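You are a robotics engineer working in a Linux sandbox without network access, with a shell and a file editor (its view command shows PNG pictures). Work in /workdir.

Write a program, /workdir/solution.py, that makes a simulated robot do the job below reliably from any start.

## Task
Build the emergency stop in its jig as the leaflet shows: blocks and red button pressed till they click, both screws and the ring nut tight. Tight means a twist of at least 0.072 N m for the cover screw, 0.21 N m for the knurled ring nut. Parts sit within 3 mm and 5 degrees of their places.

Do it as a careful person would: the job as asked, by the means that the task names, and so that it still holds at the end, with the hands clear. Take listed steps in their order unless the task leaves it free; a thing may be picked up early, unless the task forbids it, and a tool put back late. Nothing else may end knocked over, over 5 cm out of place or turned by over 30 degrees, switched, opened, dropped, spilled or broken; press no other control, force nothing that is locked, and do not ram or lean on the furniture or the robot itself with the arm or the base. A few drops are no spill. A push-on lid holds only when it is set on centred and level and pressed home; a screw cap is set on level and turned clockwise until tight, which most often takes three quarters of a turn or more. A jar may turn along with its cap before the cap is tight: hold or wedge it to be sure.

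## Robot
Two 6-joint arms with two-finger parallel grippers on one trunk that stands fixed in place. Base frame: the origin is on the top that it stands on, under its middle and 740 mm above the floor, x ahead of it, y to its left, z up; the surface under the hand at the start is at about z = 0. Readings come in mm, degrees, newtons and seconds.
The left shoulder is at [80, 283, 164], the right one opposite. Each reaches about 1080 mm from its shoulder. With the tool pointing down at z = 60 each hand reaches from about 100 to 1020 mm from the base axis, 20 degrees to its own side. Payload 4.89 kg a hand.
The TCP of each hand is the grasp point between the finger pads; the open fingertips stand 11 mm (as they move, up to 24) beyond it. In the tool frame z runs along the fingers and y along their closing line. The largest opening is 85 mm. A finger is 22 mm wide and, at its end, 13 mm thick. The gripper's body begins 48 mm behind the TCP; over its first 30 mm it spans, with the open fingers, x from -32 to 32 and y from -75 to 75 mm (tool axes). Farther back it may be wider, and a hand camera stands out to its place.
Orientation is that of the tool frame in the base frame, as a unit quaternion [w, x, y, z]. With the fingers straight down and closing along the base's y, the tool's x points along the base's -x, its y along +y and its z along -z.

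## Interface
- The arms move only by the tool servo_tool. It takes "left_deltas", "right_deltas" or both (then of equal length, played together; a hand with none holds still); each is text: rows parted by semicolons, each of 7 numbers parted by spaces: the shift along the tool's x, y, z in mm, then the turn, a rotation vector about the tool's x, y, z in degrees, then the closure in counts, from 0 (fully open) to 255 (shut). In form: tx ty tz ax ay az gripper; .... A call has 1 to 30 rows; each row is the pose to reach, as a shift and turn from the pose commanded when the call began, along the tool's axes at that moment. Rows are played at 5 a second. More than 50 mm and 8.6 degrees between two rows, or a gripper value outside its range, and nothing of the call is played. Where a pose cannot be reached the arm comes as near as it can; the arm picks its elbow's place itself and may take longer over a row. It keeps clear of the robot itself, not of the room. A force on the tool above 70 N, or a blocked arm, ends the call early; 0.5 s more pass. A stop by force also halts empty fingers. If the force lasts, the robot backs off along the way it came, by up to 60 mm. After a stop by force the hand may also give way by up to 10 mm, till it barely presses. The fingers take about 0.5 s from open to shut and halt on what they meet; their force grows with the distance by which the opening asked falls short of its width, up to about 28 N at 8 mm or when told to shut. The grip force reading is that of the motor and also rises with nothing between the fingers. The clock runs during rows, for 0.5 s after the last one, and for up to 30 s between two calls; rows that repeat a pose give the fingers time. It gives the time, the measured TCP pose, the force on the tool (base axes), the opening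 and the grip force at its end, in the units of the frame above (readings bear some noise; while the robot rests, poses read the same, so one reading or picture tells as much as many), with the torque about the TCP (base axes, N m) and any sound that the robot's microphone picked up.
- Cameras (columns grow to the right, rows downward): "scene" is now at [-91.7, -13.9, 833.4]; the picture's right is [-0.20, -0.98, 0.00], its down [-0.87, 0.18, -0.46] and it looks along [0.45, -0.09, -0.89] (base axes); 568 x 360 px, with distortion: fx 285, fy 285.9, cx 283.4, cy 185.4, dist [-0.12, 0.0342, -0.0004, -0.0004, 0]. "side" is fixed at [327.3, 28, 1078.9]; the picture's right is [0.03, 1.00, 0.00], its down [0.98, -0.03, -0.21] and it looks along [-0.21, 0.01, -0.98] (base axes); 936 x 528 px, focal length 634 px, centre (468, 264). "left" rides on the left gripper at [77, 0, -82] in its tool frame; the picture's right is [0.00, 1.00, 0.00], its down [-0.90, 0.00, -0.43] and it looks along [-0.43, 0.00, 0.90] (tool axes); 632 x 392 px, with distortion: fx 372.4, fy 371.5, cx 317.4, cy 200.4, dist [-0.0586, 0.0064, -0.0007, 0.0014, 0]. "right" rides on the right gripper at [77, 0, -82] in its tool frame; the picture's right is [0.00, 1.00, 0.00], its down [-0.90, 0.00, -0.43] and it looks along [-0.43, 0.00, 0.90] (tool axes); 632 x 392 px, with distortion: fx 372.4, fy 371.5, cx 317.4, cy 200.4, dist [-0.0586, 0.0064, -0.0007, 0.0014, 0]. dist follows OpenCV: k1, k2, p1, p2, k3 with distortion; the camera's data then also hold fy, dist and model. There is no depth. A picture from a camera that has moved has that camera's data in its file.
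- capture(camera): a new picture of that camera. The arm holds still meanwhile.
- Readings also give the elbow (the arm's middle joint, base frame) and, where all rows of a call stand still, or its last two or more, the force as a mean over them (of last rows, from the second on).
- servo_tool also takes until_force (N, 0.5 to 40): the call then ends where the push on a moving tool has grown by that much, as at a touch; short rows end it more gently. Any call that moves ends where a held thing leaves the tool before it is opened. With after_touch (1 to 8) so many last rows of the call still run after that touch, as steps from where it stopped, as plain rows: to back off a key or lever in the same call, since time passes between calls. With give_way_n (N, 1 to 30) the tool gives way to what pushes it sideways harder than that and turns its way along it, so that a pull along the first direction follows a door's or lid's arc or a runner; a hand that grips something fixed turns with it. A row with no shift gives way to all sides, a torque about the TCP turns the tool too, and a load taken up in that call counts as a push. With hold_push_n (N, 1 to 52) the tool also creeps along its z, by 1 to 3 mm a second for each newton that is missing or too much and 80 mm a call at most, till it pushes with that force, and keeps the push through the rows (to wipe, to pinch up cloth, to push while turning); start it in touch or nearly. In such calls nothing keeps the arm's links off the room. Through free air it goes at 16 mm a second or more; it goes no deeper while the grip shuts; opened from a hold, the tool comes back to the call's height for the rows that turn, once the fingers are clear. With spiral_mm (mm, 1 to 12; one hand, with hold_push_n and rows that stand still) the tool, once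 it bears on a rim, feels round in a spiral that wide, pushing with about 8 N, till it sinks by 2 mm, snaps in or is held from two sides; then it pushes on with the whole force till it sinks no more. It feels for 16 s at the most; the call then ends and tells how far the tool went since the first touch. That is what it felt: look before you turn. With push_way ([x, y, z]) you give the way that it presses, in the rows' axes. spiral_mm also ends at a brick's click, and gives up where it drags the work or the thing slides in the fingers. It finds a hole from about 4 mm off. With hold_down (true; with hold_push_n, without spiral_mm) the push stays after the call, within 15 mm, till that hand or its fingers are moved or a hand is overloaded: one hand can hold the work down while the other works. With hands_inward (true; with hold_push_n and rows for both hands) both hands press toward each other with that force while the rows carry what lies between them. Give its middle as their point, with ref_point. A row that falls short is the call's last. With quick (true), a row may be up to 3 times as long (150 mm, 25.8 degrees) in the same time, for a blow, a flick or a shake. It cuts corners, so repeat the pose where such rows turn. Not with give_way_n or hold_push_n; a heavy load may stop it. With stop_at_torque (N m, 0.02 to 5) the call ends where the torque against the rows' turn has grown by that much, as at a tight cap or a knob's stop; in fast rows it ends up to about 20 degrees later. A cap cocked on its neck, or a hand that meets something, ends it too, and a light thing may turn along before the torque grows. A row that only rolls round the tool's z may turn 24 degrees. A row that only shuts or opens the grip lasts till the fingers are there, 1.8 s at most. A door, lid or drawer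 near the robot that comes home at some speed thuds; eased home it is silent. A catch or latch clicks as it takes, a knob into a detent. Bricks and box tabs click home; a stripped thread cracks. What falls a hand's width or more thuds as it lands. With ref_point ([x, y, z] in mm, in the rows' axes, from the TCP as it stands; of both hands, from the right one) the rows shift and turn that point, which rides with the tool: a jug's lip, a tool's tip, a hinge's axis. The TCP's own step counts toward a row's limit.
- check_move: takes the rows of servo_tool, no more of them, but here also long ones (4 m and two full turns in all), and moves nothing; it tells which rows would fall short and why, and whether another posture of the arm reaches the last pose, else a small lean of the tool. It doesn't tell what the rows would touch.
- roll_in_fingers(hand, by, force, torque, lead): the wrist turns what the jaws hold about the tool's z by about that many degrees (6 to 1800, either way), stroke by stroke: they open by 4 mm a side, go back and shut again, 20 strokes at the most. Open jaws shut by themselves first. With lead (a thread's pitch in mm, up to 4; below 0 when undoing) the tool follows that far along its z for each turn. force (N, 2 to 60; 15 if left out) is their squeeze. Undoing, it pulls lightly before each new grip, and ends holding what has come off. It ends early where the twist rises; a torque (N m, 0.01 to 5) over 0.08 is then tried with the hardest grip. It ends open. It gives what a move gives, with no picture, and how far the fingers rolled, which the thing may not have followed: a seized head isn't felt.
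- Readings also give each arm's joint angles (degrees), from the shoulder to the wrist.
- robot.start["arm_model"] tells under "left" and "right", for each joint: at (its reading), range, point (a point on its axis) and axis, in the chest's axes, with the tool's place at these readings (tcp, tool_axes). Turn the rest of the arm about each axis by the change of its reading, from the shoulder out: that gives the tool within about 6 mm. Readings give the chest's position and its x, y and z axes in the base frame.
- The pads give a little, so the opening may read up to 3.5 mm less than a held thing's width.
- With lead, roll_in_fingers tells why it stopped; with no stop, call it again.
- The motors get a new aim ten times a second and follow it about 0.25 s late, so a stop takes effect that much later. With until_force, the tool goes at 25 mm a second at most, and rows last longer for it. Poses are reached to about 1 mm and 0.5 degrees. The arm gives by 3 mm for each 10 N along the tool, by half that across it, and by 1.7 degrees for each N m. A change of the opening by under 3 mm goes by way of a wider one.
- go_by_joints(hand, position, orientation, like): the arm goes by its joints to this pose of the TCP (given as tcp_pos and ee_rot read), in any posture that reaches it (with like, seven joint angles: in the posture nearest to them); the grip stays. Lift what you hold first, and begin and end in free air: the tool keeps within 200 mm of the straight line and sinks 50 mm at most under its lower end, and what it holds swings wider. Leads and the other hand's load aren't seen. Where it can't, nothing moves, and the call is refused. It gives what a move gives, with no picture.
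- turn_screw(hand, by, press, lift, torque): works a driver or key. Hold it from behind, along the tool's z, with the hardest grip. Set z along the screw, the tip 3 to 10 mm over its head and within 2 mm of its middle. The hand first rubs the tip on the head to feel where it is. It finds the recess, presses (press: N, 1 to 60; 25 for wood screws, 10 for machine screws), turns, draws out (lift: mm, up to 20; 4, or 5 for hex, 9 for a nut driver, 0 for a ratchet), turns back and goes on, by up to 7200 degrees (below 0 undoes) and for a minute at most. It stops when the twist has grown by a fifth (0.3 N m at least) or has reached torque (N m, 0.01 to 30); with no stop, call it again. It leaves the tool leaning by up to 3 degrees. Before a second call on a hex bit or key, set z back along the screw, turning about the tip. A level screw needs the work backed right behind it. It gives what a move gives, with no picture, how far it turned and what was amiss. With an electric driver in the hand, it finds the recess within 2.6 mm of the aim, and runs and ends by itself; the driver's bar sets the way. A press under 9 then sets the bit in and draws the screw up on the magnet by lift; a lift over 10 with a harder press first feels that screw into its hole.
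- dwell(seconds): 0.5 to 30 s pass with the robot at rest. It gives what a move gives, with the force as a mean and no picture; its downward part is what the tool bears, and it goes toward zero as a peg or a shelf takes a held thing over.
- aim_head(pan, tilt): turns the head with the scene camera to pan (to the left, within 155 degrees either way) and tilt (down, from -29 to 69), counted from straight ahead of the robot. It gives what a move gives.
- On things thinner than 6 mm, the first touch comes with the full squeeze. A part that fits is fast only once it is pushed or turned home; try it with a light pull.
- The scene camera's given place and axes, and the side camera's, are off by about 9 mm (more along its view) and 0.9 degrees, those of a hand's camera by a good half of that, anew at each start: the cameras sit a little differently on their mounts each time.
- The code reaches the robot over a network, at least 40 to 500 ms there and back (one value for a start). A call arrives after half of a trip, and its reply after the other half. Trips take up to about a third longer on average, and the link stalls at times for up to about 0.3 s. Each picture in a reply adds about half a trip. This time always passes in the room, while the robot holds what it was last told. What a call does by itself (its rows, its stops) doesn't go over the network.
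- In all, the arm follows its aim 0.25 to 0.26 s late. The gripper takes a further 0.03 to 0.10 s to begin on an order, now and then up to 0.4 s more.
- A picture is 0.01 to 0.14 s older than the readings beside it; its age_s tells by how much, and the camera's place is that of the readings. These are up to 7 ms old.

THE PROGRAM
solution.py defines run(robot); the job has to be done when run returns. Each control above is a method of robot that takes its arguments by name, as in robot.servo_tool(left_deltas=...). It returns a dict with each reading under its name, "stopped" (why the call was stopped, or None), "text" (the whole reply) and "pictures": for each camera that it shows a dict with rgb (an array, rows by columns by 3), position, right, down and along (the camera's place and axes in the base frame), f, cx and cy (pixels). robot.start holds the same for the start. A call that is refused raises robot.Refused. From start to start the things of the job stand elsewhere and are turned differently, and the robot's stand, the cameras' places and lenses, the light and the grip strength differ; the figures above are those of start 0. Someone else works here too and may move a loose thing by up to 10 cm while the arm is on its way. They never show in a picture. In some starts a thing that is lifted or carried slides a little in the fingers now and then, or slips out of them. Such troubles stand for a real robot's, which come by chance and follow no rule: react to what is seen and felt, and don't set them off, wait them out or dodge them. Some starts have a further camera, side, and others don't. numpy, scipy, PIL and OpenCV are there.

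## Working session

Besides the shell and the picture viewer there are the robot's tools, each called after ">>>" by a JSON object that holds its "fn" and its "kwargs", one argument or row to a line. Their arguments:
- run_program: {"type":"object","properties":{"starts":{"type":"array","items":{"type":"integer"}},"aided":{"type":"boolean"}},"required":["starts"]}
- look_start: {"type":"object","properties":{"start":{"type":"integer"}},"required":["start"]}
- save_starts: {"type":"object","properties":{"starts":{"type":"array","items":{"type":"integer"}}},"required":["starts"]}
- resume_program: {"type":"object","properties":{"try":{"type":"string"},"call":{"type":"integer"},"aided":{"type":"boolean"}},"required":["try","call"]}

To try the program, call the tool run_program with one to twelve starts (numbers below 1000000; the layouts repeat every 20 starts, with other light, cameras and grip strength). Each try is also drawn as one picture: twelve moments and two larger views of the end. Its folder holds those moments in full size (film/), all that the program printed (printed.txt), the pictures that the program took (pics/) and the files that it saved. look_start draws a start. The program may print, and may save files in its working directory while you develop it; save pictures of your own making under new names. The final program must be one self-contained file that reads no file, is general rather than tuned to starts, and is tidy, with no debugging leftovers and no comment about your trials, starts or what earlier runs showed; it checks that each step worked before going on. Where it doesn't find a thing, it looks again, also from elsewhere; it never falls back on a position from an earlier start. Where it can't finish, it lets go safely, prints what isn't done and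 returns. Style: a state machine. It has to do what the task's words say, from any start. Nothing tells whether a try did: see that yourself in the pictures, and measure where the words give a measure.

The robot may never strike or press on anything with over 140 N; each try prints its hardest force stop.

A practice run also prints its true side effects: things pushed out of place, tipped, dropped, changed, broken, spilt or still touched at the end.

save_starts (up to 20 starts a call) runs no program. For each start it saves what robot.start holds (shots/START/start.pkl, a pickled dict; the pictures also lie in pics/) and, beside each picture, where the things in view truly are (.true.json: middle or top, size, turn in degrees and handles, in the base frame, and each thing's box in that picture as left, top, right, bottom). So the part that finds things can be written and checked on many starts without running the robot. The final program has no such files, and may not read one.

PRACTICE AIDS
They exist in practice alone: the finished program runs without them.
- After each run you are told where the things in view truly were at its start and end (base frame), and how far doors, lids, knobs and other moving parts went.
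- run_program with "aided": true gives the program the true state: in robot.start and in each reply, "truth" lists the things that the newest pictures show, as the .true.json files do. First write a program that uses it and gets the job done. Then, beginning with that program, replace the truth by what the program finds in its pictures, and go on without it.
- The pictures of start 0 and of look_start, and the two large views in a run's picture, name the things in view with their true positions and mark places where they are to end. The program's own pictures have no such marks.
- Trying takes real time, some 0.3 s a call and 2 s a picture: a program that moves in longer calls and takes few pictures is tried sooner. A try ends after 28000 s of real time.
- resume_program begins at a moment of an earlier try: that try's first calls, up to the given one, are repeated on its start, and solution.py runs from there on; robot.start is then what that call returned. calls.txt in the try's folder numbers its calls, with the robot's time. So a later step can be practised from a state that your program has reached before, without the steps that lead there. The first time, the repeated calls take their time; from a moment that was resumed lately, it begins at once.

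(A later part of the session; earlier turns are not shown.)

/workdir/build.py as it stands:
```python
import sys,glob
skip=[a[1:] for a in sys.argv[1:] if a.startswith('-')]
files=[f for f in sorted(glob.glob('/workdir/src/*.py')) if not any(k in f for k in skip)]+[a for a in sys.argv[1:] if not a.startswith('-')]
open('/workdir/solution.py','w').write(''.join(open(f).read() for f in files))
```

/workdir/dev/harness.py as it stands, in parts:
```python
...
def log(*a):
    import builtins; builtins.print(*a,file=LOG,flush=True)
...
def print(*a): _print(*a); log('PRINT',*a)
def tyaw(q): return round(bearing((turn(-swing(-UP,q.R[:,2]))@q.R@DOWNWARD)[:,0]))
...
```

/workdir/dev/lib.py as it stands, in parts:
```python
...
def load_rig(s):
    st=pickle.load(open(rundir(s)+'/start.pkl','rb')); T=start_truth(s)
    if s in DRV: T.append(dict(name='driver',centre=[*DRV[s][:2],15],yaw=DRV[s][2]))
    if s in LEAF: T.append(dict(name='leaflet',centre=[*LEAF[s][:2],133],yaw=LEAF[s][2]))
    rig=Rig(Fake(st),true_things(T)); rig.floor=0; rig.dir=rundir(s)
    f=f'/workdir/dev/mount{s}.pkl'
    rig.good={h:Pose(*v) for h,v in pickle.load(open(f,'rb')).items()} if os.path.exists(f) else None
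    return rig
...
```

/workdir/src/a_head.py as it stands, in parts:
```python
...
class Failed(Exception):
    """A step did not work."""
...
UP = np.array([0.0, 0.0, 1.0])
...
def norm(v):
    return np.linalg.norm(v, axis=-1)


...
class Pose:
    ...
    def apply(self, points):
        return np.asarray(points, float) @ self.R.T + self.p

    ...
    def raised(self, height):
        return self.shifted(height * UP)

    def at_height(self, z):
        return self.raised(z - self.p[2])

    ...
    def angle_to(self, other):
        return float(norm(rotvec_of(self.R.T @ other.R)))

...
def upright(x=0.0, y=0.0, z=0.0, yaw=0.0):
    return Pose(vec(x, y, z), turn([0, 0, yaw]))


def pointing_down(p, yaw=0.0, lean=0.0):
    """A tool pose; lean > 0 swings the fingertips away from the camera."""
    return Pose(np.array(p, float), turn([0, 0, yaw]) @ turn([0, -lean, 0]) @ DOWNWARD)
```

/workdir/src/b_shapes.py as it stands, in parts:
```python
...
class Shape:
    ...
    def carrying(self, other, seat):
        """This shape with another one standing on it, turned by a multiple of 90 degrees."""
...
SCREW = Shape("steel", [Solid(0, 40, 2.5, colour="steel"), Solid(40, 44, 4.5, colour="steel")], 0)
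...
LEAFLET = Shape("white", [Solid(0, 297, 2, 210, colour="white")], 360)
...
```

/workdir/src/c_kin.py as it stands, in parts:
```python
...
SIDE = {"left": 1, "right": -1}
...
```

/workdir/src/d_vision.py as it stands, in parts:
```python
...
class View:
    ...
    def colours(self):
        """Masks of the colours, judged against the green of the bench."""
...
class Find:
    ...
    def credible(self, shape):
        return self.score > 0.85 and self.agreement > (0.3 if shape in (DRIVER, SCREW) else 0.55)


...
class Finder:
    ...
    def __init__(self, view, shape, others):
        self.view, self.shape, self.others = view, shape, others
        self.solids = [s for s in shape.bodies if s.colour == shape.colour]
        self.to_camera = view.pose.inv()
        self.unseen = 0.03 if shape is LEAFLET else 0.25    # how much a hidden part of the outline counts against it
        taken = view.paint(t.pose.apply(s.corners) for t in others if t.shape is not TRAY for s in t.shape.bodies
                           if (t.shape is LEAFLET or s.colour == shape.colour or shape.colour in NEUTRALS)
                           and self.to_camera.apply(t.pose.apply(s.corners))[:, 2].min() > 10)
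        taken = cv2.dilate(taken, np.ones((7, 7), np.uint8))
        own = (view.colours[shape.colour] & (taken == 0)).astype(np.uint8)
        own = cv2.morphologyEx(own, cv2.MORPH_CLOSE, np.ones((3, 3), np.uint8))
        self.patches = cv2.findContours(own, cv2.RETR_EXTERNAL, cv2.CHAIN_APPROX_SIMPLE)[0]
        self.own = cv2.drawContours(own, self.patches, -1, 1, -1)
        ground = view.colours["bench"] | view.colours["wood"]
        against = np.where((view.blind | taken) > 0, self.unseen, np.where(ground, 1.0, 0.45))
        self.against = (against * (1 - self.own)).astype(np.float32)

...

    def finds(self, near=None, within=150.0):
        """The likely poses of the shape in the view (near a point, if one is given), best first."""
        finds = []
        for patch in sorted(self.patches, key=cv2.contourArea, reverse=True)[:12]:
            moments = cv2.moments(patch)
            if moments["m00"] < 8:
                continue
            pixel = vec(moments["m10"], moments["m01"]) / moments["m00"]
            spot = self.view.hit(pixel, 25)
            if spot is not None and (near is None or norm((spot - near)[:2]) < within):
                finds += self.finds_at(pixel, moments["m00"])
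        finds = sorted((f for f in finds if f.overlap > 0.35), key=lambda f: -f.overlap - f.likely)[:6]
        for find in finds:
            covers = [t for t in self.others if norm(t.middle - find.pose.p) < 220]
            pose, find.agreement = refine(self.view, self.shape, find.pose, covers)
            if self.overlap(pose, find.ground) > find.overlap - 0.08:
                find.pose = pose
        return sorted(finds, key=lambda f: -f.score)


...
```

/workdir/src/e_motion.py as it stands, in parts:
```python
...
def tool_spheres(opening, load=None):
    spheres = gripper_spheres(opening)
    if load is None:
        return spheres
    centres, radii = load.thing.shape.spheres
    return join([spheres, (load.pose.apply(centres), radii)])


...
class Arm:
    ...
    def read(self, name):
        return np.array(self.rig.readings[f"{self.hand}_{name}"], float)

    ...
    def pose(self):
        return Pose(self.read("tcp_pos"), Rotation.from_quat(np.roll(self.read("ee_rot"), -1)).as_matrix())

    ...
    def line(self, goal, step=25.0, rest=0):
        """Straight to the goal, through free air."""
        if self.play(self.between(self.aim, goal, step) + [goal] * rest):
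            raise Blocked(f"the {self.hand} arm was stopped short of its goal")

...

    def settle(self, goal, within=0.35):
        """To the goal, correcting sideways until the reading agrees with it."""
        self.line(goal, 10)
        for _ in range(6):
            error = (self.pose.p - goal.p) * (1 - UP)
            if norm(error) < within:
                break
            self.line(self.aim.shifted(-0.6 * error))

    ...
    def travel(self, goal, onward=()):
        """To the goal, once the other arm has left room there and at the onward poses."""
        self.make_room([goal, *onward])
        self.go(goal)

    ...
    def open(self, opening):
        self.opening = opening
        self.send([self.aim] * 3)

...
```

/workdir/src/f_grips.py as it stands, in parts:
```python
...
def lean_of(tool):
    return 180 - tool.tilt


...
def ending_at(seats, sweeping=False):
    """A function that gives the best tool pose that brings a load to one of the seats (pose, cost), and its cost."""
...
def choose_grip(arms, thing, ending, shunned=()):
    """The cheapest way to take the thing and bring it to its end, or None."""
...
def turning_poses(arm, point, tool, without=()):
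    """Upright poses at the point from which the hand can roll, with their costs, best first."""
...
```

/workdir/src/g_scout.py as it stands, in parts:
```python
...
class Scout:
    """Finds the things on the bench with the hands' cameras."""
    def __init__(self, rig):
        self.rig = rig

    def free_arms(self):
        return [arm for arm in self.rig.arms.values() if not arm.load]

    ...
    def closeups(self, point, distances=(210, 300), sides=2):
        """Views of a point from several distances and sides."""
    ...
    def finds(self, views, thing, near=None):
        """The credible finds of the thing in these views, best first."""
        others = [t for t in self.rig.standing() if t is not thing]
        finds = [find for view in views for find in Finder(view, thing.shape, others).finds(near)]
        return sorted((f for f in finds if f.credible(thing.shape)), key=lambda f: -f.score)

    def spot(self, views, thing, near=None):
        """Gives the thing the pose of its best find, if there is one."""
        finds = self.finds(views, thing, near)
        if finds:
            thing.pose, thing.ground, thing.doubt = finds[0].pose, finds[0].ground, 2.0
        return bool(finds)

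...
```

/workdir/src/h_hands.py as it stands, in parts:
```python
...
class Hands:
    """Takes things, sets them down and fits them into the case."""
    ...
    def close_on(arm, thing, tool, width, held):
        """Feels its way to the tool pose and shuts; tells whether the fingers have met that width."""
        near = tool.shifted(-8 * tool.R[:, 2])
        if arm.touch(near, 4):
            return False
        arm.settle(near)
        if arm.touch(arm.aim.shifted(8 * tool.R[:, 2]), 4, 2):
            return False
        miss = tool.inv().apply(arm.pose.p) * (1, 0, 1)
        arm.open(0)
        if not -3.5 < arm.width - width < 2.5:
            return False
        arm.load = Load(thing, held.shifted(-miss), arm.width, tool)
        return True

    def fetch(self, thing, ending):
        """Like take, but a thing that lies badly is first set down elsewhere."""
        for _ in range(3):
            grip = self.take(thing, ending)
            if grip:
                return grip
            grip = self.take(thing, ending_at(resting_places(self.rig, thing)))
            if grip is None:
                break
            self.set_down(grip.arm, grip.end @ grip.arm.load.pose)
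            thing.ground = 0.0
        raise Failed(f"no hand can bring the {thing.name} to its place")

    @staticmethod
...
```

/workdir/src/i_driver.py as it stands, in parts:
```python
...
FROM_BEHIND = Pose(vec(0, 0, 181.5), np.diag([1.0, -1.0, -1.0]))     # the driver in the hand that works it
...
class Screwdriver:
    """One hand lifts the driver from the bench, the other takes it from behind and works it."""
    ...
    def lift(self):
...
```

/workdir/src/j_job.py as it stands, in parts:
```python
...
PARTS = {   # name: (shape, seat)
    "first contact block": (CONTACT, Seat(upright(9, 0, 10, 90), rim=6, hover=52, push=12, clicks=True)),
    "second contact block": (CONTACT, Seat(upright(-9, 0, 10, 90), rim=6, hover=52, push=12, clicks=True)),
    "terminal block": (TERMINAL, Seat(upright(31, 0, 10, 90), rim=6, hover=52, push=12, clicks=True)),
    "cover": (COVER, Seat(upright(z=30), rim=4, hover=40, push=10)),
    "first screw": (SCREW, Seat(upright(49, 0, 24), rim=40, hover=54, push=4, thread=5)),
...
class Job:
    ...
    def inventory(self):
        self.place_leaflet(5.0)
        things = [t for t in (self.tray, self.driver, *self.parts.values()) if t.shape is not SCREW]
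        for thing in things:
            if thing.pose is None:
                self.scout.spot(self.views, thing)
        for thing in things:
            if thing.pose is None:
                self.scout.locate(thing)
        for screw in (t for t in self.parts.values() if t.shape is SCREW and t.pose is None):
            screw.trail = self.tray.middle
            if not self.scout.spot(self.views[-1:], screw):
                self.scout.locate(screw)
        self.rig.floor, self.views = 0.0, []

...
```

```bash
cd /workdir && cut -c1-250 runs/033_start6/log.txt | sed -n '/STEP INVENTORY/,/STEP TERMINAL/p;/STEP COVER/,$p' | head -130
```

```text
STEP INVENTORY call 38 t107 real 75
  finds tray [(0.95, 0.77), (0.95, 0.69), (0.82, 0.91)]
 spot tray (array([ 127. , -201.8,   15. ]), 90, 0)
  finds screwdriver [(0.86, 0.54), (0.84, 0.6), (0.85, 0.53)]
 spot screwdriver (array([ 254.3, -221.7,   14.1]), 69, 88)
  finds first contact block [(0.96, 0.93), (0.96, 0.93), (0.92, 0.96)]
 spot first contact block (array([278.1, 156.8,  21. ]), 156, 0)
  finds second contact block [(0.93, 0.85), (0.93, 0.85), (0.93, 0.84)]
 spot second contact block (array([224.8,  78.1,  21. ]), 36, 0)
  finds terminal block [(0.97, 0.83), (0.97, 0.83), (0.97, 0.84)]
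 spot terminal block (array([300.5,  -2.8,  20. ]), 13, 0)
  finds cover [(0.97, 0.87), (0.97, 0.87), (0.95, 0.79)]
 spot cover (array([267. , 243.6,  25. ]), -9, 0)
  finds legend ring [(0.97, 0.96), (0.95, 0.98), (0.95, 0.85)]
 spot legend ring (array([ 156.6, -164.7,   44. ]), 90, 0)
  finds ring nut [(0.75, 0.93), (0.82, 0.71), (0.75, 0.94)]
 spot ring nut (array([ 153.7, -241.6,   35.5]), 90, 0)
  finds red button [(0.87, 0.88), (0.88, 0.8), (0.93, 0.59)]
 spot red button (array([  91.1, -247.1,   38. ]), 90, 0)
  finds first screw [(0.76, 0.53), (0.67, 0.64)]
 spot first screw (array([627.5, -43.5,   3.6]), 15, 87)
  finds second screw []
 spot second screw False
  #39 t140 servo r n9 [ 158.  -206.9  125.5] y180 l14.9 F[-0.3 -1.3  0.3] w85.4 g0  
  #40 pic p015 right
  finds second screw [(0.68, 0.74), (0.66, 0.75)]
 spot second screw (array([  89.6, -189.9,   27. ]), 90, 0)
STEP FIRST_CONTACT call 40 t140 real 119
 grip first contact block left y66 l0 w32 o50 c26 end [130.1  41.   60. ] y90 l0
  #41 t146 servo l n10 [277.7 159.1 126.3] y66 l0.1 F[-0.2 -1.3 -0.6] w50.3 g0  
  #42 pic p016 left
 confirm first contact block [278.1 158.3  21. ] y152.7 t0 TRUE [278. 158.  21.] y64.0 t0 err [0.1 0.3 0. ]
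  #43 t153 servo l n18 [278.3 155.5  55.1] y63 l0.4 F[-1.1 -0.2  0.6] w50.3 g0 {'until_force': 4} 
  #44 t154 servo l n1 [278.  156.8  55.5] y63 l0.4 F[-0.4 -0.4  0.1] w50.3 g0  
  #45 t155 servo l n1 [278.1 157.6  56.4] y63 l0.4 F[-0.3 -0.1 -0.7] w50.3 g0  
  #46 t156 servo l n1 [278.1 157.4  56.2] y63 l0.4 F[-0.7  0.3 -0.6] w50.3 g0  
  #47 t157 servo l n1 [277.9 158.6  56.2] y63 l0.4 F[ 0.1 -0.7  0.4] w50.3 g0  
  #48 t159 servo l n4 [277.9 158.6  48.2] y63 l0.4 F[ 0.2 -0.1  0.1] w50.3 g0 {'until_force': 4} 
  #49 t160 servo l n3 [277.9 158.6  48.4] y63 l0.4 F[ 0.7  0.1 -0.5] w32.1 g31  
  #50 t162 servo l n5 [278.2 158.6  93.8] y63 l0.4 F[-0.1 -0.1  0.2] w32.1 g31  
  #51 t165 servo l n8 [129.8  39.8 108.3] y90 l0.4 F[-0.3  0.3  0. ] w32.1 g31  
  #52 pic p017 left
 held first contact block d[-0.5 -0.3  0.3] rot[-0.5 -0.8  0.1] a0.78 at[-0.6 -0.2 48.5] tilt 1.3 TRUE [129.  40.  81.] y91.0 t1 err [ 1.   0.2 -0.2]
 case [0.13, -0.22, 0.0] -0.16
  #53 t166 servo l n1 [129.6  40.1 110.3] y90 l0.8 F[ 0.  -0.6  0. ] w32.1 g31  
  #54 t169 servo l n11 [130.3  40.   67.9] y90 l0.8 F[0.4 0.9 0.5] w32.1 g31 {'until_force': 3.0} 
  #55 t170 servo l n1 [130.1  41.1  68. ] y90 l0.8 F[-0.5  1.   0.1] w32.1 g31  
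  #56 t171 servo l n1 [130.1  41.1  68. ] y90 l0.8 F[0.  0.1 0.3] w32.1 g31  
  #57 t172 servo l n1 [129.1  40.6  67.9] y90 l0.8 F[-0.1  0.  -0.2] w32.1 g31  
  #58 t173 servo l n1 [129.2  40.6  67.9] y90 l0.8 F[-0.4  0.1  0.1] w32.1 g30  
  #59 t174 servo l n1 [130.2  41.2  68. ] y90 l0.8 F[ 0.  -0.8 -1.1] w32.1 g30  
  #60 t175 servo l n1 [130.2  41.2  68. ] y90 l0.8 F[-0.1 -1.   0.4] w32.1 g31  
  #61 t176 servo l n1 [128.8  40.8  67.9] y90 l0.8 F[0.7 0.9 0.7] w32.1 g31  
  #62 t178 servo l n12 [129.9  41.1  58.6] y90 l0.7 F[0.  0.6 1.3] w32.1 g30 {'until_force': 12} heard: snap | stopped in row 11 (left hand): the force on the tool changed by as much as was asked; the commanded pose now lies on the row's line, as far
  #63 t180 servo l n3 [129.9  41.2  58.6] y90 l1.1 F[ 0.1 -0.3  0.2] w41.1 g0  
  #64 t181 servo l n2 [129.5  40.8 107.4] y90 l1.1 F[-0.6 -0.7 -0.2] w41.1 g0  
  #65 pic p018 left
 height 0.3 a0.76
STEP SECOND_CONTACT call 65 t181 real 154
 grip second contact block left y-54 l0 w32 o50 c11 end [130.1  59.   60. ] y-90 l0
  #66 t188 servo l n21 [223.2  78.3 124.6] y-54 l0.0 F[-1.1  0.4  0.4] w50.1 g0  
  #67 pic p019 left
 confirm second contact block [226.4  77.   21. ] y35.9 t0 TRUE [226.  78.  21.] y-53.0 t0 err [ 0.4 -1.  -0. ]
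  #68 t194 servo l n17 [225.9  77.7  56.6] y-54 l0.0 F[-0.3 -0.5  0.2] w50.1 g0 {'until_force': 4} 
  #69 t195 servo l n1 [225.9  77.4  57.2] y-54 l0.0 F[-0.4  0.4 -0.2] w50.1 g0  
  #70 t196 servo l n1 [226.   77.4  57.2] y-54 l0.0 F[ 0.   0.2 -0.3] w50.1 g0  
  #71 t197 servo l n1 [227.1  77.2  57.2] y-54 l0.0 F[-0.4  0.1 -0.2] w50.1 g0  
  #72 t198 servo l n1 [227.   77.2  57.2] y-54 l0.0 F[-0.1 -0.2  0.4] w50.1 g0  
  #73 t199 servo l n1 [225.9  77.3  57.1] y-54 l0.0 F[-0.4  0.3 -0.6] w50.1 g0  
  #74 t200 servo l n1 [226.2  76.2  57.1] y-54 l0.1 F[ 0.6 -0.5 -0.1] w50.1 g0  
  #75 t201 servo l n1 [226.   77.2  57.1] y-54 l0.0 F[-0.5  0.2  0.5] w50.1 g0  
  #76 t202 servo l n4 [225.9  76.   50.2] y-54 l0.1 F[ 0.6  0.3 -0.3] w50.1 g0 {'until_force': 4} 
  #77 t204 servo l n3 [226.1  76.7  50.3] y-54 l0.1 F[0.1 1.  3. ] w32.0 g31  
  #78 t206 servo l n5 [226.3  77.5  94.3] y-54 l0.0 F[-1.5  0.  -0.3] w32.0 g31  
  #79 t209 servo l n9 [130.6  57.4 112.7] y-90 l0.4 F[-0.7 -0.4 -0.4] w32.0 g31  
  #80 pic p020 left
 held second contact block d[-0.  -0.3  5.2] rot[-0.2  0.6  0.1] a0.75 at[ 0.8 -0.2 55.4] tilt 1.0 TRUE [131.  59.  79.] y-90.0 t1 err [-0.6 -0.8 -0.7]
 case [-0.65, -0.34, 0.0] -0.19
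  #81 t210 servo l n1 [130.7  58.6 116.5] y-90 l0.4 F[-0.7  0.2 -0.3] w32.0 g31  
  #82 t213 servo l n11 [129.9  57.8  73.9] y-90 l0.8 F[ 0.5 -0.3  0. ] w32.0 g30 {'until_force': 3.0} 
  #83 t214 servo l n1 [129.9  57.7  74.1] y-90 l0.8 F[-0.2  0.1  0.5] w32.0 g31  
  #84 t215 servo l n1 [129.7  58.8  73.7] y-90 l0.8 F[-0.3 -0.3 -0.5] w32.0 g31  
  #85 t216 servo l n1 [129.7  58.8  73.6] y-90 l0.8 F[ 0.6  0.2 -0.2] w32.0 g31  
  #86 t217 servo l n1 [130.3  58.2  73.9] y-90 l0.8 F[-0.3 -0.5 -0.1] w32.0 g31  
  #87 t218 servo l n1 [130.4  58.2  73.9] y-90 l0.8 F[ 0.   0.7 -0.3] w32.0 g30  
  #88 t218 servo l n1 [130.4  58.2  73.9] y-90 l0.8 F[-0.1 -0.2  0.3] w32.0 g30  
  #89 t219 servo l n1 [129.6  57.8  74.2] y-90 l0.8 F[ 0.6 -0.1 -0.7] w32.0 g31  
  #90 t222 servo l n11 [129.6  58.2  64.8] y-90 l0.7 F[-0.1 -0.1  1.2] w32.0 g31 {'until_force': 12} heard: pop, snap | stopped in row 11 (left hand): the force on the tool changed by as much as was asked; the commanded pose now lies on the row's lin
  #91 t224 servo l n3 [129.4  59.4  64.5] y-90 l0.7 F[ 0.8 -0.4 -0.1] w41.2 g0  
  #92 t225 servo l n3 [128.2  59.4 115.4] y-90 l0.8 F[-0.1  0.9  0.6] w41.2 g0  
  #93 pic p021 left
 height -1.0 a0.68
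STEP TERMINAL call 93 t225 real 191
STEP COVER call 123 t272 real 228
 grip cover right y-9 l0 w58 o76 c19 end [130.1  50.   63. ] y-90 l0
  #124 t277 servo l n11 [  7.5 134.3 431.3] y47 l0.2 F[0.5 0.3 0.3] w47.0 g0  
  #125 t283 servo r n23 [266.3 244.9 105.2] y-9 l0.2 F[-0.7  0.1  0. ] w76.2 g0  
  #126 pic p025 right
 confirm cover [267.6 244.8  25. ] y-8.4 t0 TRUE [268. 245.  25.] y172.0 t0 err [-0.4 -0.2 -0. ]
  #127 t288 servo r n17 [268.9 244.6  41.7] y-8 l0.2 F[0.2 0.6 0.7] w76.2 g0 {'until_force': 4} 
  #128 t289 servo r n1 [267.5 244.5  40.5] y-8 l0.3 F[-0.9 -0.9 -0.1] w76.2 g0  
  #129 t290 servo r n4 [267.4 244.6  33.1] y-8 l0.3 F[-0.2 -0.9 -0.4] w76.2 g0 {'until_force': 4} 
  #130 t292 servo r n3 [268.2 244.2  33.6] y-8 l0.3 F[ 0.5 -0.6  2.1] w58.1 g30  
  #131 t294 servo r n5 [267.5 243.7  77.9] y-8 l0.2 F[-0.2  0.6 -1. ] w58.1 g31  
  #132 t298 servo r n13 [131.6  50.4 102.4] y-90 l0.2 F[ 0.5  0.4 -0.4] w58.1 g31  
  #133 pic p026 right
 held cover d[-0.1  0.2  5.3] rot[-0.   0.3 -0.1] a0.73 at[-0.2  0.2 38.4] tilt 0.4 TRUE [132.  50.  89.] y90.0 t0 err [-0.1  0.1 -0. ]
 case [0.05, 0.34, 0.0] 0.1
  #134 t299 servo r n1 [130.   50.1 108.1] y-90 l0.3 F[-0.3 -0.2 -0.7] w58.1 g30  
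  #135 t302 servo r n9 [129.1  50.   75.3] y-90 l0.3 F[ 0.1 -0.5 -0.2] w58.1 g30 {'until_force': 3.0} 
  #136 t303 servo r n1 [129.1  50.   75.1] y-90 l0.3 F[-0.2  0.3 -1.2] w58.1 g30  
  #137 t304 servo r n1 [130.1  50.2  74.6] y-90 l0.3 F[ 0.   0.4 -0.5] w58.1 g30  
  #138 t304 servo r n1 [129.9  51.3  75.5] y-90 l0.3 F[-0.3  0.7  0.2] w58.1 g31  
  #139 t305 servo r n1 [129.9  51.3  75.5] y-90 l0.3 F[ 0.3  0.2 -0.4] w58.1 g31  
  #140 t306 servo r n1 [129.9  50.5  75.2] y-90 l0.3 F[ 0.   0.1 -1.1] w58.1 g31  
  #141 t309 servo r n10 [129.7  50.5  68.5] y-90 l0.5 F[ 0.1 -0.3  2. ] w58.1 g30 {'until_force': 10} stopped in row 8 (right hand): the force on the tool changed by as much as was asked; the commanded pose now lies on the row's line, as far along as
  #142 t310 servo r n3 [129.7  50.5  68.5] y-90 l0.5 F[-0.3 -0.1 -0.2] w67.3 g0  
  #143 t311 servo r n2 [128.4  49.9 120.4] y-90 l0.3 F[0.3 0.2 0. ] w67.3 g0  
  #144 pic p027 right
 height 0.5 a0.76
STEP FIRST_SCREW call 144 t311 real 264
 grip first screw None
 grip first screw None
PRINT Trouble with setting in the first screw: no hand can bring the first screw to its place
STEP FIRST_SCREW call 144 t311 real 264
 grip first screw None
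 grip first screw None
PRINT Trouble with setting in the first screw: no hand can bring the first screw to its place
STEP FIRST_SCREW call 144 t311 real 265
 grip first screw None
```

```bash
cd /workdir && export OMP_NUM_THREADS=1 OPENBLAS_NUM_THREADS=1 && cat > dev/sub.py <<'EOF'
def sub(f,a,b,n=1):
    f='/workdir/src/'+[x for x in __import__('os').listdir('/workdir/src') if x.startswith(f)][0] if len(f)==1 else f
    s=open(f).read(); assert s.count(a)>=1,(f,a); open(f,'w').write(s.replace(a,b) if n==0 else s.replace(a,b,n))
def cut(f,a,b,new):
    f='/workdir/src/'+[x for x in __import__('os').listdir('/workdir/src') if x.startswith(f)][0] if len(f)==1 else f
    s=open(f).read(); i=s.index(a); j=s.index(b,i) if b else len(s); open(f,'w').write(s[:i]+new+s[j:])
EOF
python3 - <<'EOF'
exec(open('/workdir/dev/sub.py').read())
sub('d','''        ground = view.colours["bench"] | view.colours["wood"]
        against = np.where((view.blind | taken) > 0, self.unseen, np.where(ground, 1.0, 0.45))
''','''        self.ground = view.colours["bench"] | view.colours["wood"]
        against = np.where((view.blind | taken) > 0, self.unseen, np.where(self.ground, 1.0, 0.45))
''')
sub('d','''    def finds(self, near=None, within=150.0):''','''    def on_bench(self, patch):
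        """Whether bench or wood shows round the patch."""
        rim = cv2.drawContours(np.zeros_like(self.own), [patch], -1, 1, 21) > self.own
        return self.ground[rim].mean() > 0.15

    def finds(self, near=None, within=150.0):''')
sub('d','''        for patch in sorted(self.patches, key=cv2.contourArea, reverse=True)[:12]:
            moments = cv2.moments(patch)
            if moments["m00"] < 8:
                continue
''','''        patches = (p for p in sorted(self.patches, key=cv2.contourArea, reverse=True)
                   if cv2.contourArea(p) >= 8 and self.on_bench(p))
        for moments in map(cv2.moments, itertools.islice(patches, 12)):
''')
sub('g','''        self.rig = rig

    def free_arms''','''        self.rig = rig
        self.mistakes = []      # (shape, point) of finds that did not hold

    def free_arms''')
sub('g','''        return sorted((f for f in finds if f.credible(thing.shape)), key=lambda f: -f.score)
''','''        finds = [f for f in finds if f.credible(thing.shape) and not any(
            shape is thing.shape and norm(f.pose.apply(shape.middle) - point) < 8 for shape, point in self.mistakes)]
        return sorted(finds, key=lambda f: -f.score)

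    def disbelieve(self, thing):
        self.mistakes.append((thing.shape, thing.middle))
        thing.pose = None
''')
sub('h','''            thing.ground = 0.0
        raise Failed(''','''            thing.ground = 0.0
        self.scout.disbelieve(thing)
        raise Failed(''')
sub('h','        arm.settle(near)\n','        arm.settle(near, 0.9)\n')
sub('e','''    def settle(self, goal, within=0.35):''','''    def settle(self, goal, within=0.45):''')
sub('e','''        self.line(goal, 10)
        for _ in range(6):''','''        if norm(self.aim.p - goal.p) > 1 or self.aim.angle_to(goal) > 0.5:
            self.line(goal, 10)
        for _ in range(5):''')
cut('j','''        for screw in (t for t in self.parts.values() if t.shape is SCREW and t.pose is None):''','''        self.rig.floor, self.views = 0.0, []''','''        screws = [t for t in self.parts.values() if t.shape is SCREW]
        for view in self.scout.closeups(self.tray.middle):
            if all([screw.pose is not None or self.scout.spot([view], screw, self.tray.middle) for screw in screws]):
                break
''')
EOF
cat > dev/t_drv.py <<'EOF'
exec(open('/workdir/dev/lib.py').read())
for s in map(int,sys.argv[1:]):
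    rig=load_rig(s); t0=time.time()
    for t in rig.things: t.doubt=1 if t.shape is not LEAFLET else 5
    for h,a in rig.arms.items(): a.line(a.aim.at_height(430))
    for h,a in rig.arms.items(): a.travel(pointing_down([230,190*SIDE[h],480],180))
    by={t.name:t for t in rig.things}; case=by['case']
    rig.things[:]=[t for t in rig.things if t.name not in('contact','terminal','cover')]
    for n,(sh,seat) in list(PARTS.items())[:4]: case.shape=case.shape.carrying(sh,seat.pose)
    out=[]
    for k,t in enumerate([t for t in rig.things if t.name=='screw']):
        seat=list(PARTS.values())[4+k][1]; seats=[((case.pose@seat.pose@upright(yaw=y)).raised(6),0) for y in range(0,360,30)]
        g=choose_grip(rig.arms.values(),t,ending_at(seats,True)); out.append(g and f'{g.arm.hand[0]} l{lean_of(g.tool):.0f}/{lean_of(g.end):.0f} c{g.cost:.0f}')
        rig.things.remove(t); case.shape=case.shape.carrying(SCREW,seat.pose)
        out.append([(round(o[0][1])) if o else None for o in [turning_poses(a,case.pose.apply(seat.pose.apply(65.3*UP)),tool_spheres(19)) for a in rig.arms.values()]])
    hands=Hands(rig,Scout(rig),case); heads=case.pose.apply([(49,0,68),(-49,0,68)]); D=Screwdriver(hands,by['driver'],heads)
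    def fetch(thing,ending):
        g=choose_grip(rig.arms.values(),thing,ending)
        out.append(g and f'DRV {g.arm.hand} y{tyaw(g.tool)} l{lean_of(g.tool):.0f} w{g.width} o{g.opening} c{g.cost:.0f} meet {g.end.p} y{tyaw(g.end)} l{lean_of(g.end):.0f}'); raise Failed()
    hands.fetch=fetch
    try: D.lift()
    except Failed: pass
    out.append([[(round(o[0][1])) if o else None for o in [turning_poses(a,h+FROM_BEHIND.p,tool_spheres(33)) for a in rig.arms.values()]] for h in heads])
    print(s,*out,round(time.time()-t0))
EOF
python3 build.py dev/harness.py; python3 dev/t_drv.py $(seq 0 19)
```

```text
0 r l0/0 c31 [110, 109] l l0/0 c32 [100, 109] DRV right y105 l0 w33 o51 c27 meet [ 238.39 -121.85  318.77] y120 l42 [[31, 32], [27, 38]] 12
1 r l0/0 c31 [110, 109] l l0/0 c32 [100, 109] DRV right y97 l0 w33 o51 c27 meet [ 238.39 -121.85  318.77] y120 l42 [[31, 32], [27, 38]] 12
2 l l0/0 c29 [103, 103] l l0/0 c29 [108, 100] DRV left y-102 l8 w33 o51 c42 meet [237.79 120.81 319.72] y-120 l34 [[31, 30], [37, 26]] 11
3 r l0/0 c31 [110, 109] l l0/0 c32 [100, 109] DRV right y77 l0 w33 o51 c27 meet [ 238.39 -121.85  318.77] y120 l42 [[31, 32], [27, 38]] 12
4 r l0/0 c31 [110, 109] l l0/0 c32 [100, 109] DRV right y85 l0 w33 o51 c27 meet [ 238.39 -121.85  318.77] y120 l42 [[31, 32], [27, 38]] 11
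5 r l0/0 c31 [110, 109] l l0/0 c32 [100, 109] DRV right y-85 l0 w33 o51 c28 meet [ 238.39 -121.85  318.77] y-60 l42 [[31, 32], [27, 38]] 12
6 r l0/0 c31 [110, 109] l l0/0 c32 [100, 109] DRV right y70 l0 w33 o51 c27 meet [ 238.39 -121.85  318.77] y120 l42 [[31, 32], [27, 38]] 12
7 r l0/0 c31 [110, 109] l l0/0 c32 [100, 109] DRV right y104 l0 w33 o51 c27 meet [ 238.39 -121.85  318.77] y120 l42 [[31, 32], [27, 38]] 13
8 l l0/0 c29 [103, 103] l l0/0 c29 [108, 100] DRV right y77 l8 w33 o51 c48 meet [ 238.92 -122.76  317.65] y-60 l50 [[31, 30], [37, 26]] 11
9 r l0/0 c31 [110, 109] l l0/0 c32 [100, 109] DRV right y116 l0 w33 o51 c27 meet [ 238.39 -121.85  318.77] y120 l42 [[31, 32], [27, 38]] 12
10 r l0/0 c31 [110, 109] l l0/0 c32 [100, 109] DRV right y104 l0 w33 o51 c27 meet [ 238.39 -121.85  318.77] y120 l42 [[31, 32], [27, 38]] 12
11 l l0/0 c29 [105, 101] l l0/0 c29 [111, 98] DRV left y-91 l0 w33 o51 c29 meet [238.39 121.85 318.77] y-120 l42 [[33, 27], [41, 23]] 12
12 r l0/0 c31 [110, 109] l l0/0 c32 [100, 109] DRV right y79 l0 w33 o51 c28 meet [ 238.39 -121.85  318.77] y120 l42 [[31, 32], [27, 38]] 14
13 r l0/0 c31 [110, 109] l l0/0 c32 [100, 109] DRV right y97 l0 w33 o51 c27 meet [ 238.39 -121.85  318.77] y120 l42 [[31, 32], [27, 38]] 16
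14 r l0/0 c38 [100, 109] r l0/0 c30 [None, 115] DRV left y99 l8 w33 o51 c55 meet [238.92 122.76 317.65] y-120 l50 [[27, 38], [None, 46]] 9
15 r l0/0 c31 [110, 109] l l0/0 c32 [100, 109] DRV right y81 l0 w33 o51 c27 meet [ 238.39 -121.85  318.77] y120 l42 [[31, 32], [27, 38]] 16
16 l l0/0 c29 [101, 105] l l0/0 c29 [105, 101] DRV right y72 l0 w33 o51 c31 meet [ 238.39 -121.85  318.77] y-60 l42 [[27, 33], [33, 27]] 15
17 l l0/0 c29 [103, 103] l l0/0 c29 [108, 100] DRV left y-117 l8 w33 o51 c42 meet [237.79 120.81 319.72] y-120 l34 [[31, 30], [37, 26]] 15
18 r l0/0 c31 [110, 109] l l0/0 c32 [100, 109] DRV right y125 l0 w33 o51 c27 meet [ 238.39 -121.85  318.77] y120 l42 [[31, 32], [27, 38]] 15
19 r l0/0 c31 [110, 109] l l0/0 c32 [100, 109] DRV right y81 l0 w33 o51 c33 meet [ 238.39 -121.85  318.77] y120 l42 [[31, 32], [27, 38]] 15
```

>>> {"fn": "run_program", "kwargs": {
  "starts": [6,2,0],
  "aided": true
}}

```text
start 6: the program ran to its end; ended at 485 s after 192 calls; force stops 0; side effects: none; picture: runs/034_start6/film.png
truly, at the start (base frame, mm): switch cover middle [268.0, 245.0, 25.0], turned 172.0 degrees; legend ring middle [158.0, -165.0, 44.0], turned -90.0 degrees; contact block middle [226.0, 78.0, 21.0], turned -53.0 degrees; contact block middle [278.0, 158.0, 21.0], turned 64.0 degrees; terminal block middle [302.0, -1.0, 20.0], turned -77.0 degrees; knurled ring nut middle [157.0, -239.0, 36.0], turned 103.0 degrees; mushroom button middle [95.0, -245.0, 38.0], turned 90.0 degrees; leaflet middle [514.0, 145.0, 133.0], turned -77.0 degrees; cross screwdriver middle [253.0, -224.0, 15.0], turned -110.0 degrees; switch case middle [130.0, 49.0, 20.0], turned -90.0 degrees
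truly, at the end (base frame, mm): switch cover middle [131.0, 49.0, 55.0], turned 90.0 degrees; legend ring middle [158.0, -165.0, 44.0], turned -90.0 degrees; contact block middle [130.0, 59.0, 31.0], turned -90.0 degrees; contact block middle [130.0, 41.0, 31.0], turned 90.0 degrees; terminal block middle [130.0, 19.0, 30.0], turned 90.0 degrees; cover screw middle [130.0, 1.0, 49.0], turned 177.0 degrees; cover screw middle [148.0, 114.0, 21.0], turned 111.0 degrees; knurled ring nut middle [157.0, -239.0, 36.0], turned 103.0 degrees; mushroom button middle [95.0, -245.0, 38.0], turned 90.0 degrees; switch case middle [130.0, 48.0, 20.0], turned -90.0 degrees; leaflet middle [514.0, 145.0, 133.0], turned -77.0 degrees; cross screwdriver middle [253.0, -224.0, 15.0], turned -110.0 degrees
Trouble with running the second screw down: the second screw does not get tight
Trouble with running the second screw down: the second screw does not get tight
Trouble with running the second screw down: the second screw does not get tight
Trouble with running the second screw down: the second screw does not get tight
Not done: running the second screw down, tightening the first screw, tightening the second screw, putting the screwdriver back, the legend ring, setting on the ring nut, tightening the ring nut, the red button, the last look at the switch.

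start 2: the program ran to its end; ended at 1424 s after 635 calls; force stops 0; side effects: none; picture: runs/034_start2/film.png
truly, at the start (base frame, mm): switch cover middle [32.0, -181.0, 25.0], turned 91.0 degrees; legend ring middle [142.0, 165.0, 44.0], turned 90.0 degrees; contact block middle [287.0, -156.0, 21.0], turned 77.0 degrees; contact block middle [-49.0, -133.0, 21.0], turned 75.0 degrees; terminal block middle [265.0, -93.0, 20.0], turned -158.0 degrees; cover screw middle [210.0, 150.0, 27.0], turned -90.0 degrees; cover screw middle [210.0, 190.0, 27.0], turned -90.0 degrees; knurled ring nut middle [141.0, 256.0, 36.0], turned -96.0 degrees; mushroom button middle [205.0, 245.0, 38.0], turned -90.0 degrees
truly, at the end (base frame, mm): switch cover middle [170.0, -49.0, 55.0], turned 90.0 degrees; legend ring middle [142.0, 165.0, 44.0], turned 90.0 degrees; contact block middle [170.0, -40.0, 31.0], turned 90.0 degrees; contact block middle [169.0, -59.0, 31.0], turned 90.0 degrees; terminal block middle [169.0, -19.0, 30.0], turned -90.0 degrees; cover screw middle [169.0, -99.0, 49.0], turned -130.0 degrees; cover screw middle [170.0, -1.0, 46.0], turned -33.0 degrees; knurled ring nut middle [141.0, 256.0, 36.0], turned -96.0 degrees; mushroom button middle [205.0, 245.0, 38.0], turned -90.0 degrees; cross screwdriver middle [59.0, 202.0, 15.0], turned 77.0 degrees; switch case middle [169.0, -48.0, 20.0], turned 90.0 degrees; leaflet middle [-196.0, -12.0, 133.0], turned 90.0 degrees
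Trouble with tightening the first screw: the screwdriver has left the left hand
Trouble with tightening the first screw: the driver gets no hold in the screw
Trouble with tightening the first screw: the driver gets no hold in the screw
Trouble with tightening the first screw: the driver gets no hold in the screw
Not done: tightening the first screw, tightening the second screw, putting the screwdriver back, the legend ring, setting on the ring nut, tightening the ring nut, the red button, the last look at the switch.

start 0: the program ran to its end; ended at 429 s after 178 calls; force stops 0; side effects: none; picture: runs/034_start0/film.png
truly, at the start (base frame, mm): switch cover middle [317.0, 147.0, 25.0], turned 95.0 degrees; legend ring middle [158.0, -165.0, 44.0], turned -90.0 degrees; contact block middle [142.0, 218.0, 21.0], turned 6.0 degrees; contact block middle [210.0, -35.0, 21.0], turned 177.0 degrees; terminal block middle [121.0, 266.0, 20.0], turned 94.0 degrees; knurled ring nut middle [147.0, -228.0, 36.0], turned 93.0 degrees; mushroom button middle [95.0, -245.0, 38.0], turned 90.0 degrees; leaflet middle [506.0, 51.0, 133.0], turned -87.0 degrees; cross screwdriver middle [295.0, -153.0, 15.0], turned -75.0 degrees
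truly, at the end (base frame, mm): switch cover middle [129.0, 51.0, 55.0], turned -90.0 degrees; legend ring middle [158.0, -165.0, 44.0], turned -90.0 degrees; contact block middle [129.0, 41.0, 31.0], turned -90.0 degrees; contact block middle [130.0, 59.0, 31.0], turned 90.0 degrees; terminal block middle [130.0, 19.0, 30.0], turned -90.0 degrees; cover screw middle [119.0, -35.0, 17.0], turned -25.0 degrees; knurled ring nut middle [147.0, -228.0, 36.0], turned 93.0 degrees; mushroom button middle [95.0, -245.0, 38.0], turned 90.0 degrees; switch case middle [130.0, 49.0, 20.0], turned -90.0 degrees; cross screwdriver middle [295.0, -153.0, 15.0], turned -75.0 degrees; leaflet middle [506.0, 51.0, 133.0], turned -87.0 degrees
Trouble with running the first screw down: the first screw does not get tight
Trouble with running the first screw down: the first screw does not get tight
Trouble with running the first screw down: the first screw does not get tight
Trouble with running the first screw down: the first screw does not get tight
Not done: running the first screw down, setting in the second screw, running the second screw down, tightening the first screw, tightening the second screw, putting the screwdriver back, the legend ring, setting on the ring nut, tightening the ring nut, the red button, the last look at the switch.
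```

```bash
cd /workdir && cat > lg.sh <<'EOF'
#!/bin/bash
# lg.sh run_start FROM TO : compact log
sed -n "/STEP $2 /,/STEP ${3:-ZZZ} /p" /workdir/runs/$1/log.txt | grep -v -E ' n1 .*g[0-9]+ *$| pic p| dwell ' | sed -e 's/the force on the tool changed by as much as was asked.*/F/; s/stopped in row/st/; s/  */ /g; s/until_force/uf/' | cut -c1-${4:-220}
EOF
chmod +x lg.sh; ./lg.sh 034_start0 FIRST_SCREW RUN_FIRST_SCREW; ./lg.sh 034_start6 FIRST_SCREW | head -50
```

```text
STEP FIRST_SCREW call 113 t264 real 238
 grip first screw right y-90 l0 w9 o27 c22 end [129.9 1. 90.5] y120 l0
 #114 t271 servo r n7 [ 92.5 -144.6 139.4] y-90 l0.1 F[-0.2 -0.7 -0.8] w27.5 g0 
 confirm first screw [ 89.5 -149.7 27. ] y89.7 t0 TRUE [ 90. -150. 27.] y90.0 t0 err [-0.5 0.3 0. ]
 #116 t277 servo r n17 [ 88.4 -151.9 74.2] y-90 l0.2 F[ 0. 0.2 -0.6] w27.5 g0 {'uf': 4} 
 #120 t281 servo r n4 [ 88.1 -148.9 65.8] y-90 l0.2 F[-0.3 -0.4 0.8] w27.5 g0 {'uf': 4} 
 #121 t282 servo r n3 [ 88.3 -148.5 65.9] y-90 l0.4 F[0. 0. 0.2] w9.2 g27 
 #122 t284 servo r n5 [ 88.9 -149.1 110.5] y-90 l0.3 F[0.2 0.2 0.6] w9.2 g28 
 #123 t290 servo r n23 [120.5 -33.4 142.5] y73 l0.4 F[ 0.3 -1. -0.4] w9.2 g28 
 #124 t292 servo r n8 [130.1 0.5 137.9] y120 l0.2 F[ 0.1 -0.8 0.2] w9.2 g28 
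 held first screw d[-1.9 0.6 1.2] rot[-1.2 -1.7 -0. ] a0.80 at[-3.3 1.1 62. ] tilt 2.1 TRUE [129. 2. 99.] y-60.0 t2 err [-0.9 0.3 -1.1]
 case [-0.09, 0.34, 0.0] -0.11
 #127 t294 servo r n3 [130.7 0.6 129.2] y120 l2.1 F[-0.9 0.6 0.1] w9.2 g29 {'uf': 3.0} 
 #133 t300 servo r n29 [130.4 -1.4 124.8] y120 l2.1 F[-0.1 -0.5 0.9] w9.2 g28 {'uf': 4} st 5 (right hand): F
 #134 t317 servo r n2 [134.8 0.9 118.6] y120 l1.9 F[-1.5 0.4 7.2] w9.2 g28 {'hold_push_n': 9, 'spiral_mm': 4.0} the right tool went since the first touch: [4.2, 1.0, -5.9]
 #135 t319 servo r n4 [135.6 -1.7 139.1] y120 l2.1 F[-0.2 0.2 -0.5] w9.2 g28 
 held first screw d[-5.4 1.3 -1.1] rot[ -1.6 -10.1 -0.2] a0.66 at[-12.5 3. 60.4] tilt 10.2 TRUE [134. -1. 106.] y-54.0 t5 err [-2.8 4.7 -6.1]
 case [0.52, -0.29, 0.0] 0.13
 #137 t320 servo r n2 [129.9 2. 140.2] y120 l12.1 F[ 1.3 -1. -0.5] w9.2 g28 
 #138 t322 servo r n3 [129.5 0.4 129. ] y119 l12.4 F[-0.1 -0.5 -0.8] w9.2 g28 {'uf': 3.0} 
 #142 t330 servo r n29 [129.9 -1.1 90.4] y119 l12.4 F[-0.6 -0.1 0.2] w8.8 g27 {'uf': 4} st 28 (right hand): F
 #143 t332 servo r n3 [131.2 -0.4 90.5] y119 l12.4 F[0.6 0.4 0.5] w18.5 g0 
 #144 t333 servo r n3 [123.4 7.1 139.9] y119 l12.4 F[-0.1 0.6 0.3] w18.5 g0 
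STEP RUN_FIRST_SCREW call 144 t333 real 320
STEP FIRST_SCREW call 113 t271 real 237
 grip first screw right y90 l0 w9 o27 c22 end [129.8 1. 90.5] y120 l0
 #114 t280 servo r n21 [ 92.5 -133.4 138.1] y74 l0.2 F[0.2 0.2 0.7] w27.2 g0 
 #115 t282 servo r n4 [ 90.3 -149.8 140.3] y90 l0.1 F[ 0.2 -1. 0.3] w27.2 g0 
 confirm first screw [ 90. -150.4 27. ] y89.9 t0 TRUE [ 90. -150. 27.] y90.0 t0 err [-0. -0.4 -0. ]
 #117 t289 servo r n17 [ 90.5 -148.7 73.3] y90 l0.0 F[-0.5 -0.1 0.4] w27.2 g0 {'uf': 4} 
 #119 t292 servo r n4 [ 90.5 -149.9 64.4] y90 l0.1 F[-0.2 -0.1 -0.3] w27.2 g0 {'uf': 4} 
 #120 t293 servo r n3 [ 90.5 -149.9 64.6] y90 l0.1 F[-0.1 -0.2 -0.3] w8.6 g31 
 #121 t295 servo r n5 [ 90.3 -150.6 110.3] y90 l0.1 F[ 1.1 0.2 -0.7] w8.6 g31 
 #122 t297 servo r n7 [129.5 0.9 139.1] y120 l0.2 F[ 0.9 0.8 -0.4] w8.6 g30 
 held first screw d[-0.7 0.2 0.6] rot[-0.4 -1.7 -0. ] a0.70 at[-0.8 0.4 60. ] tilt 1.8 TRUE [130. 1. 102.] y120.0 t0 err [-0.7 0.1 -0.9]
 case [0.85, 0.32, 0.0] -0.18
 #125 t300 servo r n3 [130.2 2.7 126.5] y120 l1.8 F[ 0.5 -0.4 -0.1] w8.6 g31 {'uf': 3.0} 
 #131 t311 servo r n29 [129.7 2.4 88.8] y120 l1.8 F[-0.3 -0.6 -0.3] w8.6 g30 {'uf': 4} st 27 (right hand): F
 #132 t312 servo r n3 [129.6 3.2 88.7] y120 l1.8 F[ 0.4 0.6 -0.3] w18.1 g0 
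 #133 t313 servo r n2 [129.5 3. 139.6] y120 l1.8 F[-0.4 0.6 1. ] w18.1 g0 
STEP RUN_FIRST_SCREW call 133 t313 real 278
 #134 t315 servo r n3 [130.1 1.1 135. ] y120 l0.1 F[-0.3 0.5 0.1] w18.8 g0 
 #135 t318 servo r n11 [129.7 1.3 92.4] y120 l0.1 F[-0.5 -0.3 -0.7] w18.8 g0 {'uf': 4} 
 #137 t338 roll_ r n1 [129.5 0.2 90.2] y-60 l0.4 F[0.1 0.2 0.3] w14.9 g0 {'by': 360, 'force': 15, 'torque': 0.06} fingers rolled: 360.0 | strokes: 3
 #138 t339 servo r n3 [129.4 0.2 90.2] y-60 l0.4 F[0.1 0.5 0.5] w18.9 g0 
 #139 t344 servo r n21 [129.6 1. 89.4] y104 l0.2 F[-0.4 -0.3 0. ] w18.9 g0 
 #140 t345 servo r n2 [129.6 1.1 89.3] y120 l0.0 F[ 0.1 0.8 -0.3] w18.9 g0 
 #141 t371 roll_ r n1 [129.4 1. 88.3] y54 l0.1 F[ 0. 1.1 -0.3] w14.9 g0 {'by': 360, 'force': 15, 'torque': 0.06} fingers rolled: 280.0 | strokes: 4 | stopped: the twist at the wrist rose to the torque asked for
 #142 t373 servo r n3 [129.4 1. 88.2] y54 l0.1 F[ 0.2 -0.7 0. ] w18.6 g0 
 #143 t375 servo r n9 [129.6 0.9 143.7] y120 l0.1 F[ 0.1 -0.3 -0.4] w18.6 g0 
 height 3.3 a0.58
 #145 t378 servo r n3 [119. 8.7 124.7] y120 l0.2 F[ 0.1 -0.3 -0.3] w85.3 g0 
 height 3.0 a0.72
 #147 t382 servo r n14 [121. -9.7 123.2] y-150 l0.2 F[-0.3 0. -0.7] w85.3 g0 
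 height 1.6 a0.70
STEP SECOND_SCREW call 148 t382 real 352
 grip second screw left y15 l0 w9 o27 c31 end [130. 99. 90.5] y45 l0
 #149 t390 servo r n13 [ -83.6 -168.1 430.3] y-147 l0.2 F[0. 1. 0.1] w85.3 g0 
 #150 t395 servo l n18 [ 86.4 -187.4 139.9] y15 l0.3 F[ 0.4 -0.7 -0.2] w27.8 g0 
 confirm second screw [ 89.3 -189.3 27. ] y89.9 t0 TRUE [ 90. -190. 27.] y90.0 t0 err [-0.7 0.7 0. ]
 #152 t401 servo l n17 [ 92.3 -190.8 73. ] y15 l0.1 F[ 0.4 -0.8 0.1] w27.4 g0 {'uf': 4} 
 #154 t404 servo l n4 [ 91.5 -189. 65.3] y15 l0.1 F[-0.5 0.6 -0.4] w27.6 g0 {'uf': 4} 
 #155 t405 servo l n3 [ 91.5 -189. 65.5] y15 l0.1 F[-1. 0.3 0.8] w8.9 g31 
 #156 t407 servo l n5 [ 91.5 -190. 111. ] y15 l0.5 F[-0.6 -0.4 -0.2] w8.9 g31 
 #157 t411 servo l n14 [131.1 101.1 139.4] y45 l0.1 F[ 0.1 0.7 -0.6] w8.9 g31 
 held second screw d[2.8 0.2 0.3] rot[-0.1 10.6 0. ] a0.64 at[ 9. 0.2 60.3] tilt 10.7 TRUE [130. 100. 103.] y119.0 t0 err [-2.6 -2.3 -2.2]
 case [-0.37, 0.61, 0.0] -0.06
 #159 t413 servo l n2 [128.5 97. 139.2] y45 l10.8 F[0.4 0.2 0. ] w8.9 g31 
 #160 t414 servo l n3 [128.5 97.9 127.9] y45 l10.8 F[ 0.3 -0.1 -0.2] w8.9 g31 {'uf': 3.0} 
 #161 t416 servo l n29 [128.5 97.7 121.7] y45 l10.7 F[-0.1 -0.2 0.8] w8.9 g31 {'uf': 4} st 6 (left hand): F
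 #162 t432 servo l n2 [125.6 102.4 89.7] y45 l11.1 F[-0.3 -0.6 0.5] w8.9 g31 {'hold_push_n': 9, 'spiral_mm': 4.0} the left tool went since the first touch: [-3.0, 5.2, -31.7] | st 2 (left hand): it sank and bears again, 
 #163 t434 servo l n3 [125.6 102.4 89.7] y45 l11.1 F[-0.3 -1. 0.1] w17.7 g0 
 #164 t435 servo l n3 [117.7 96.8 138.6] y45 l11.1 F[ 0.2 0.1 -0.1] w17.7 g0 
STEP RUN_SECOND_SCREW call 164 t435 real 399
```

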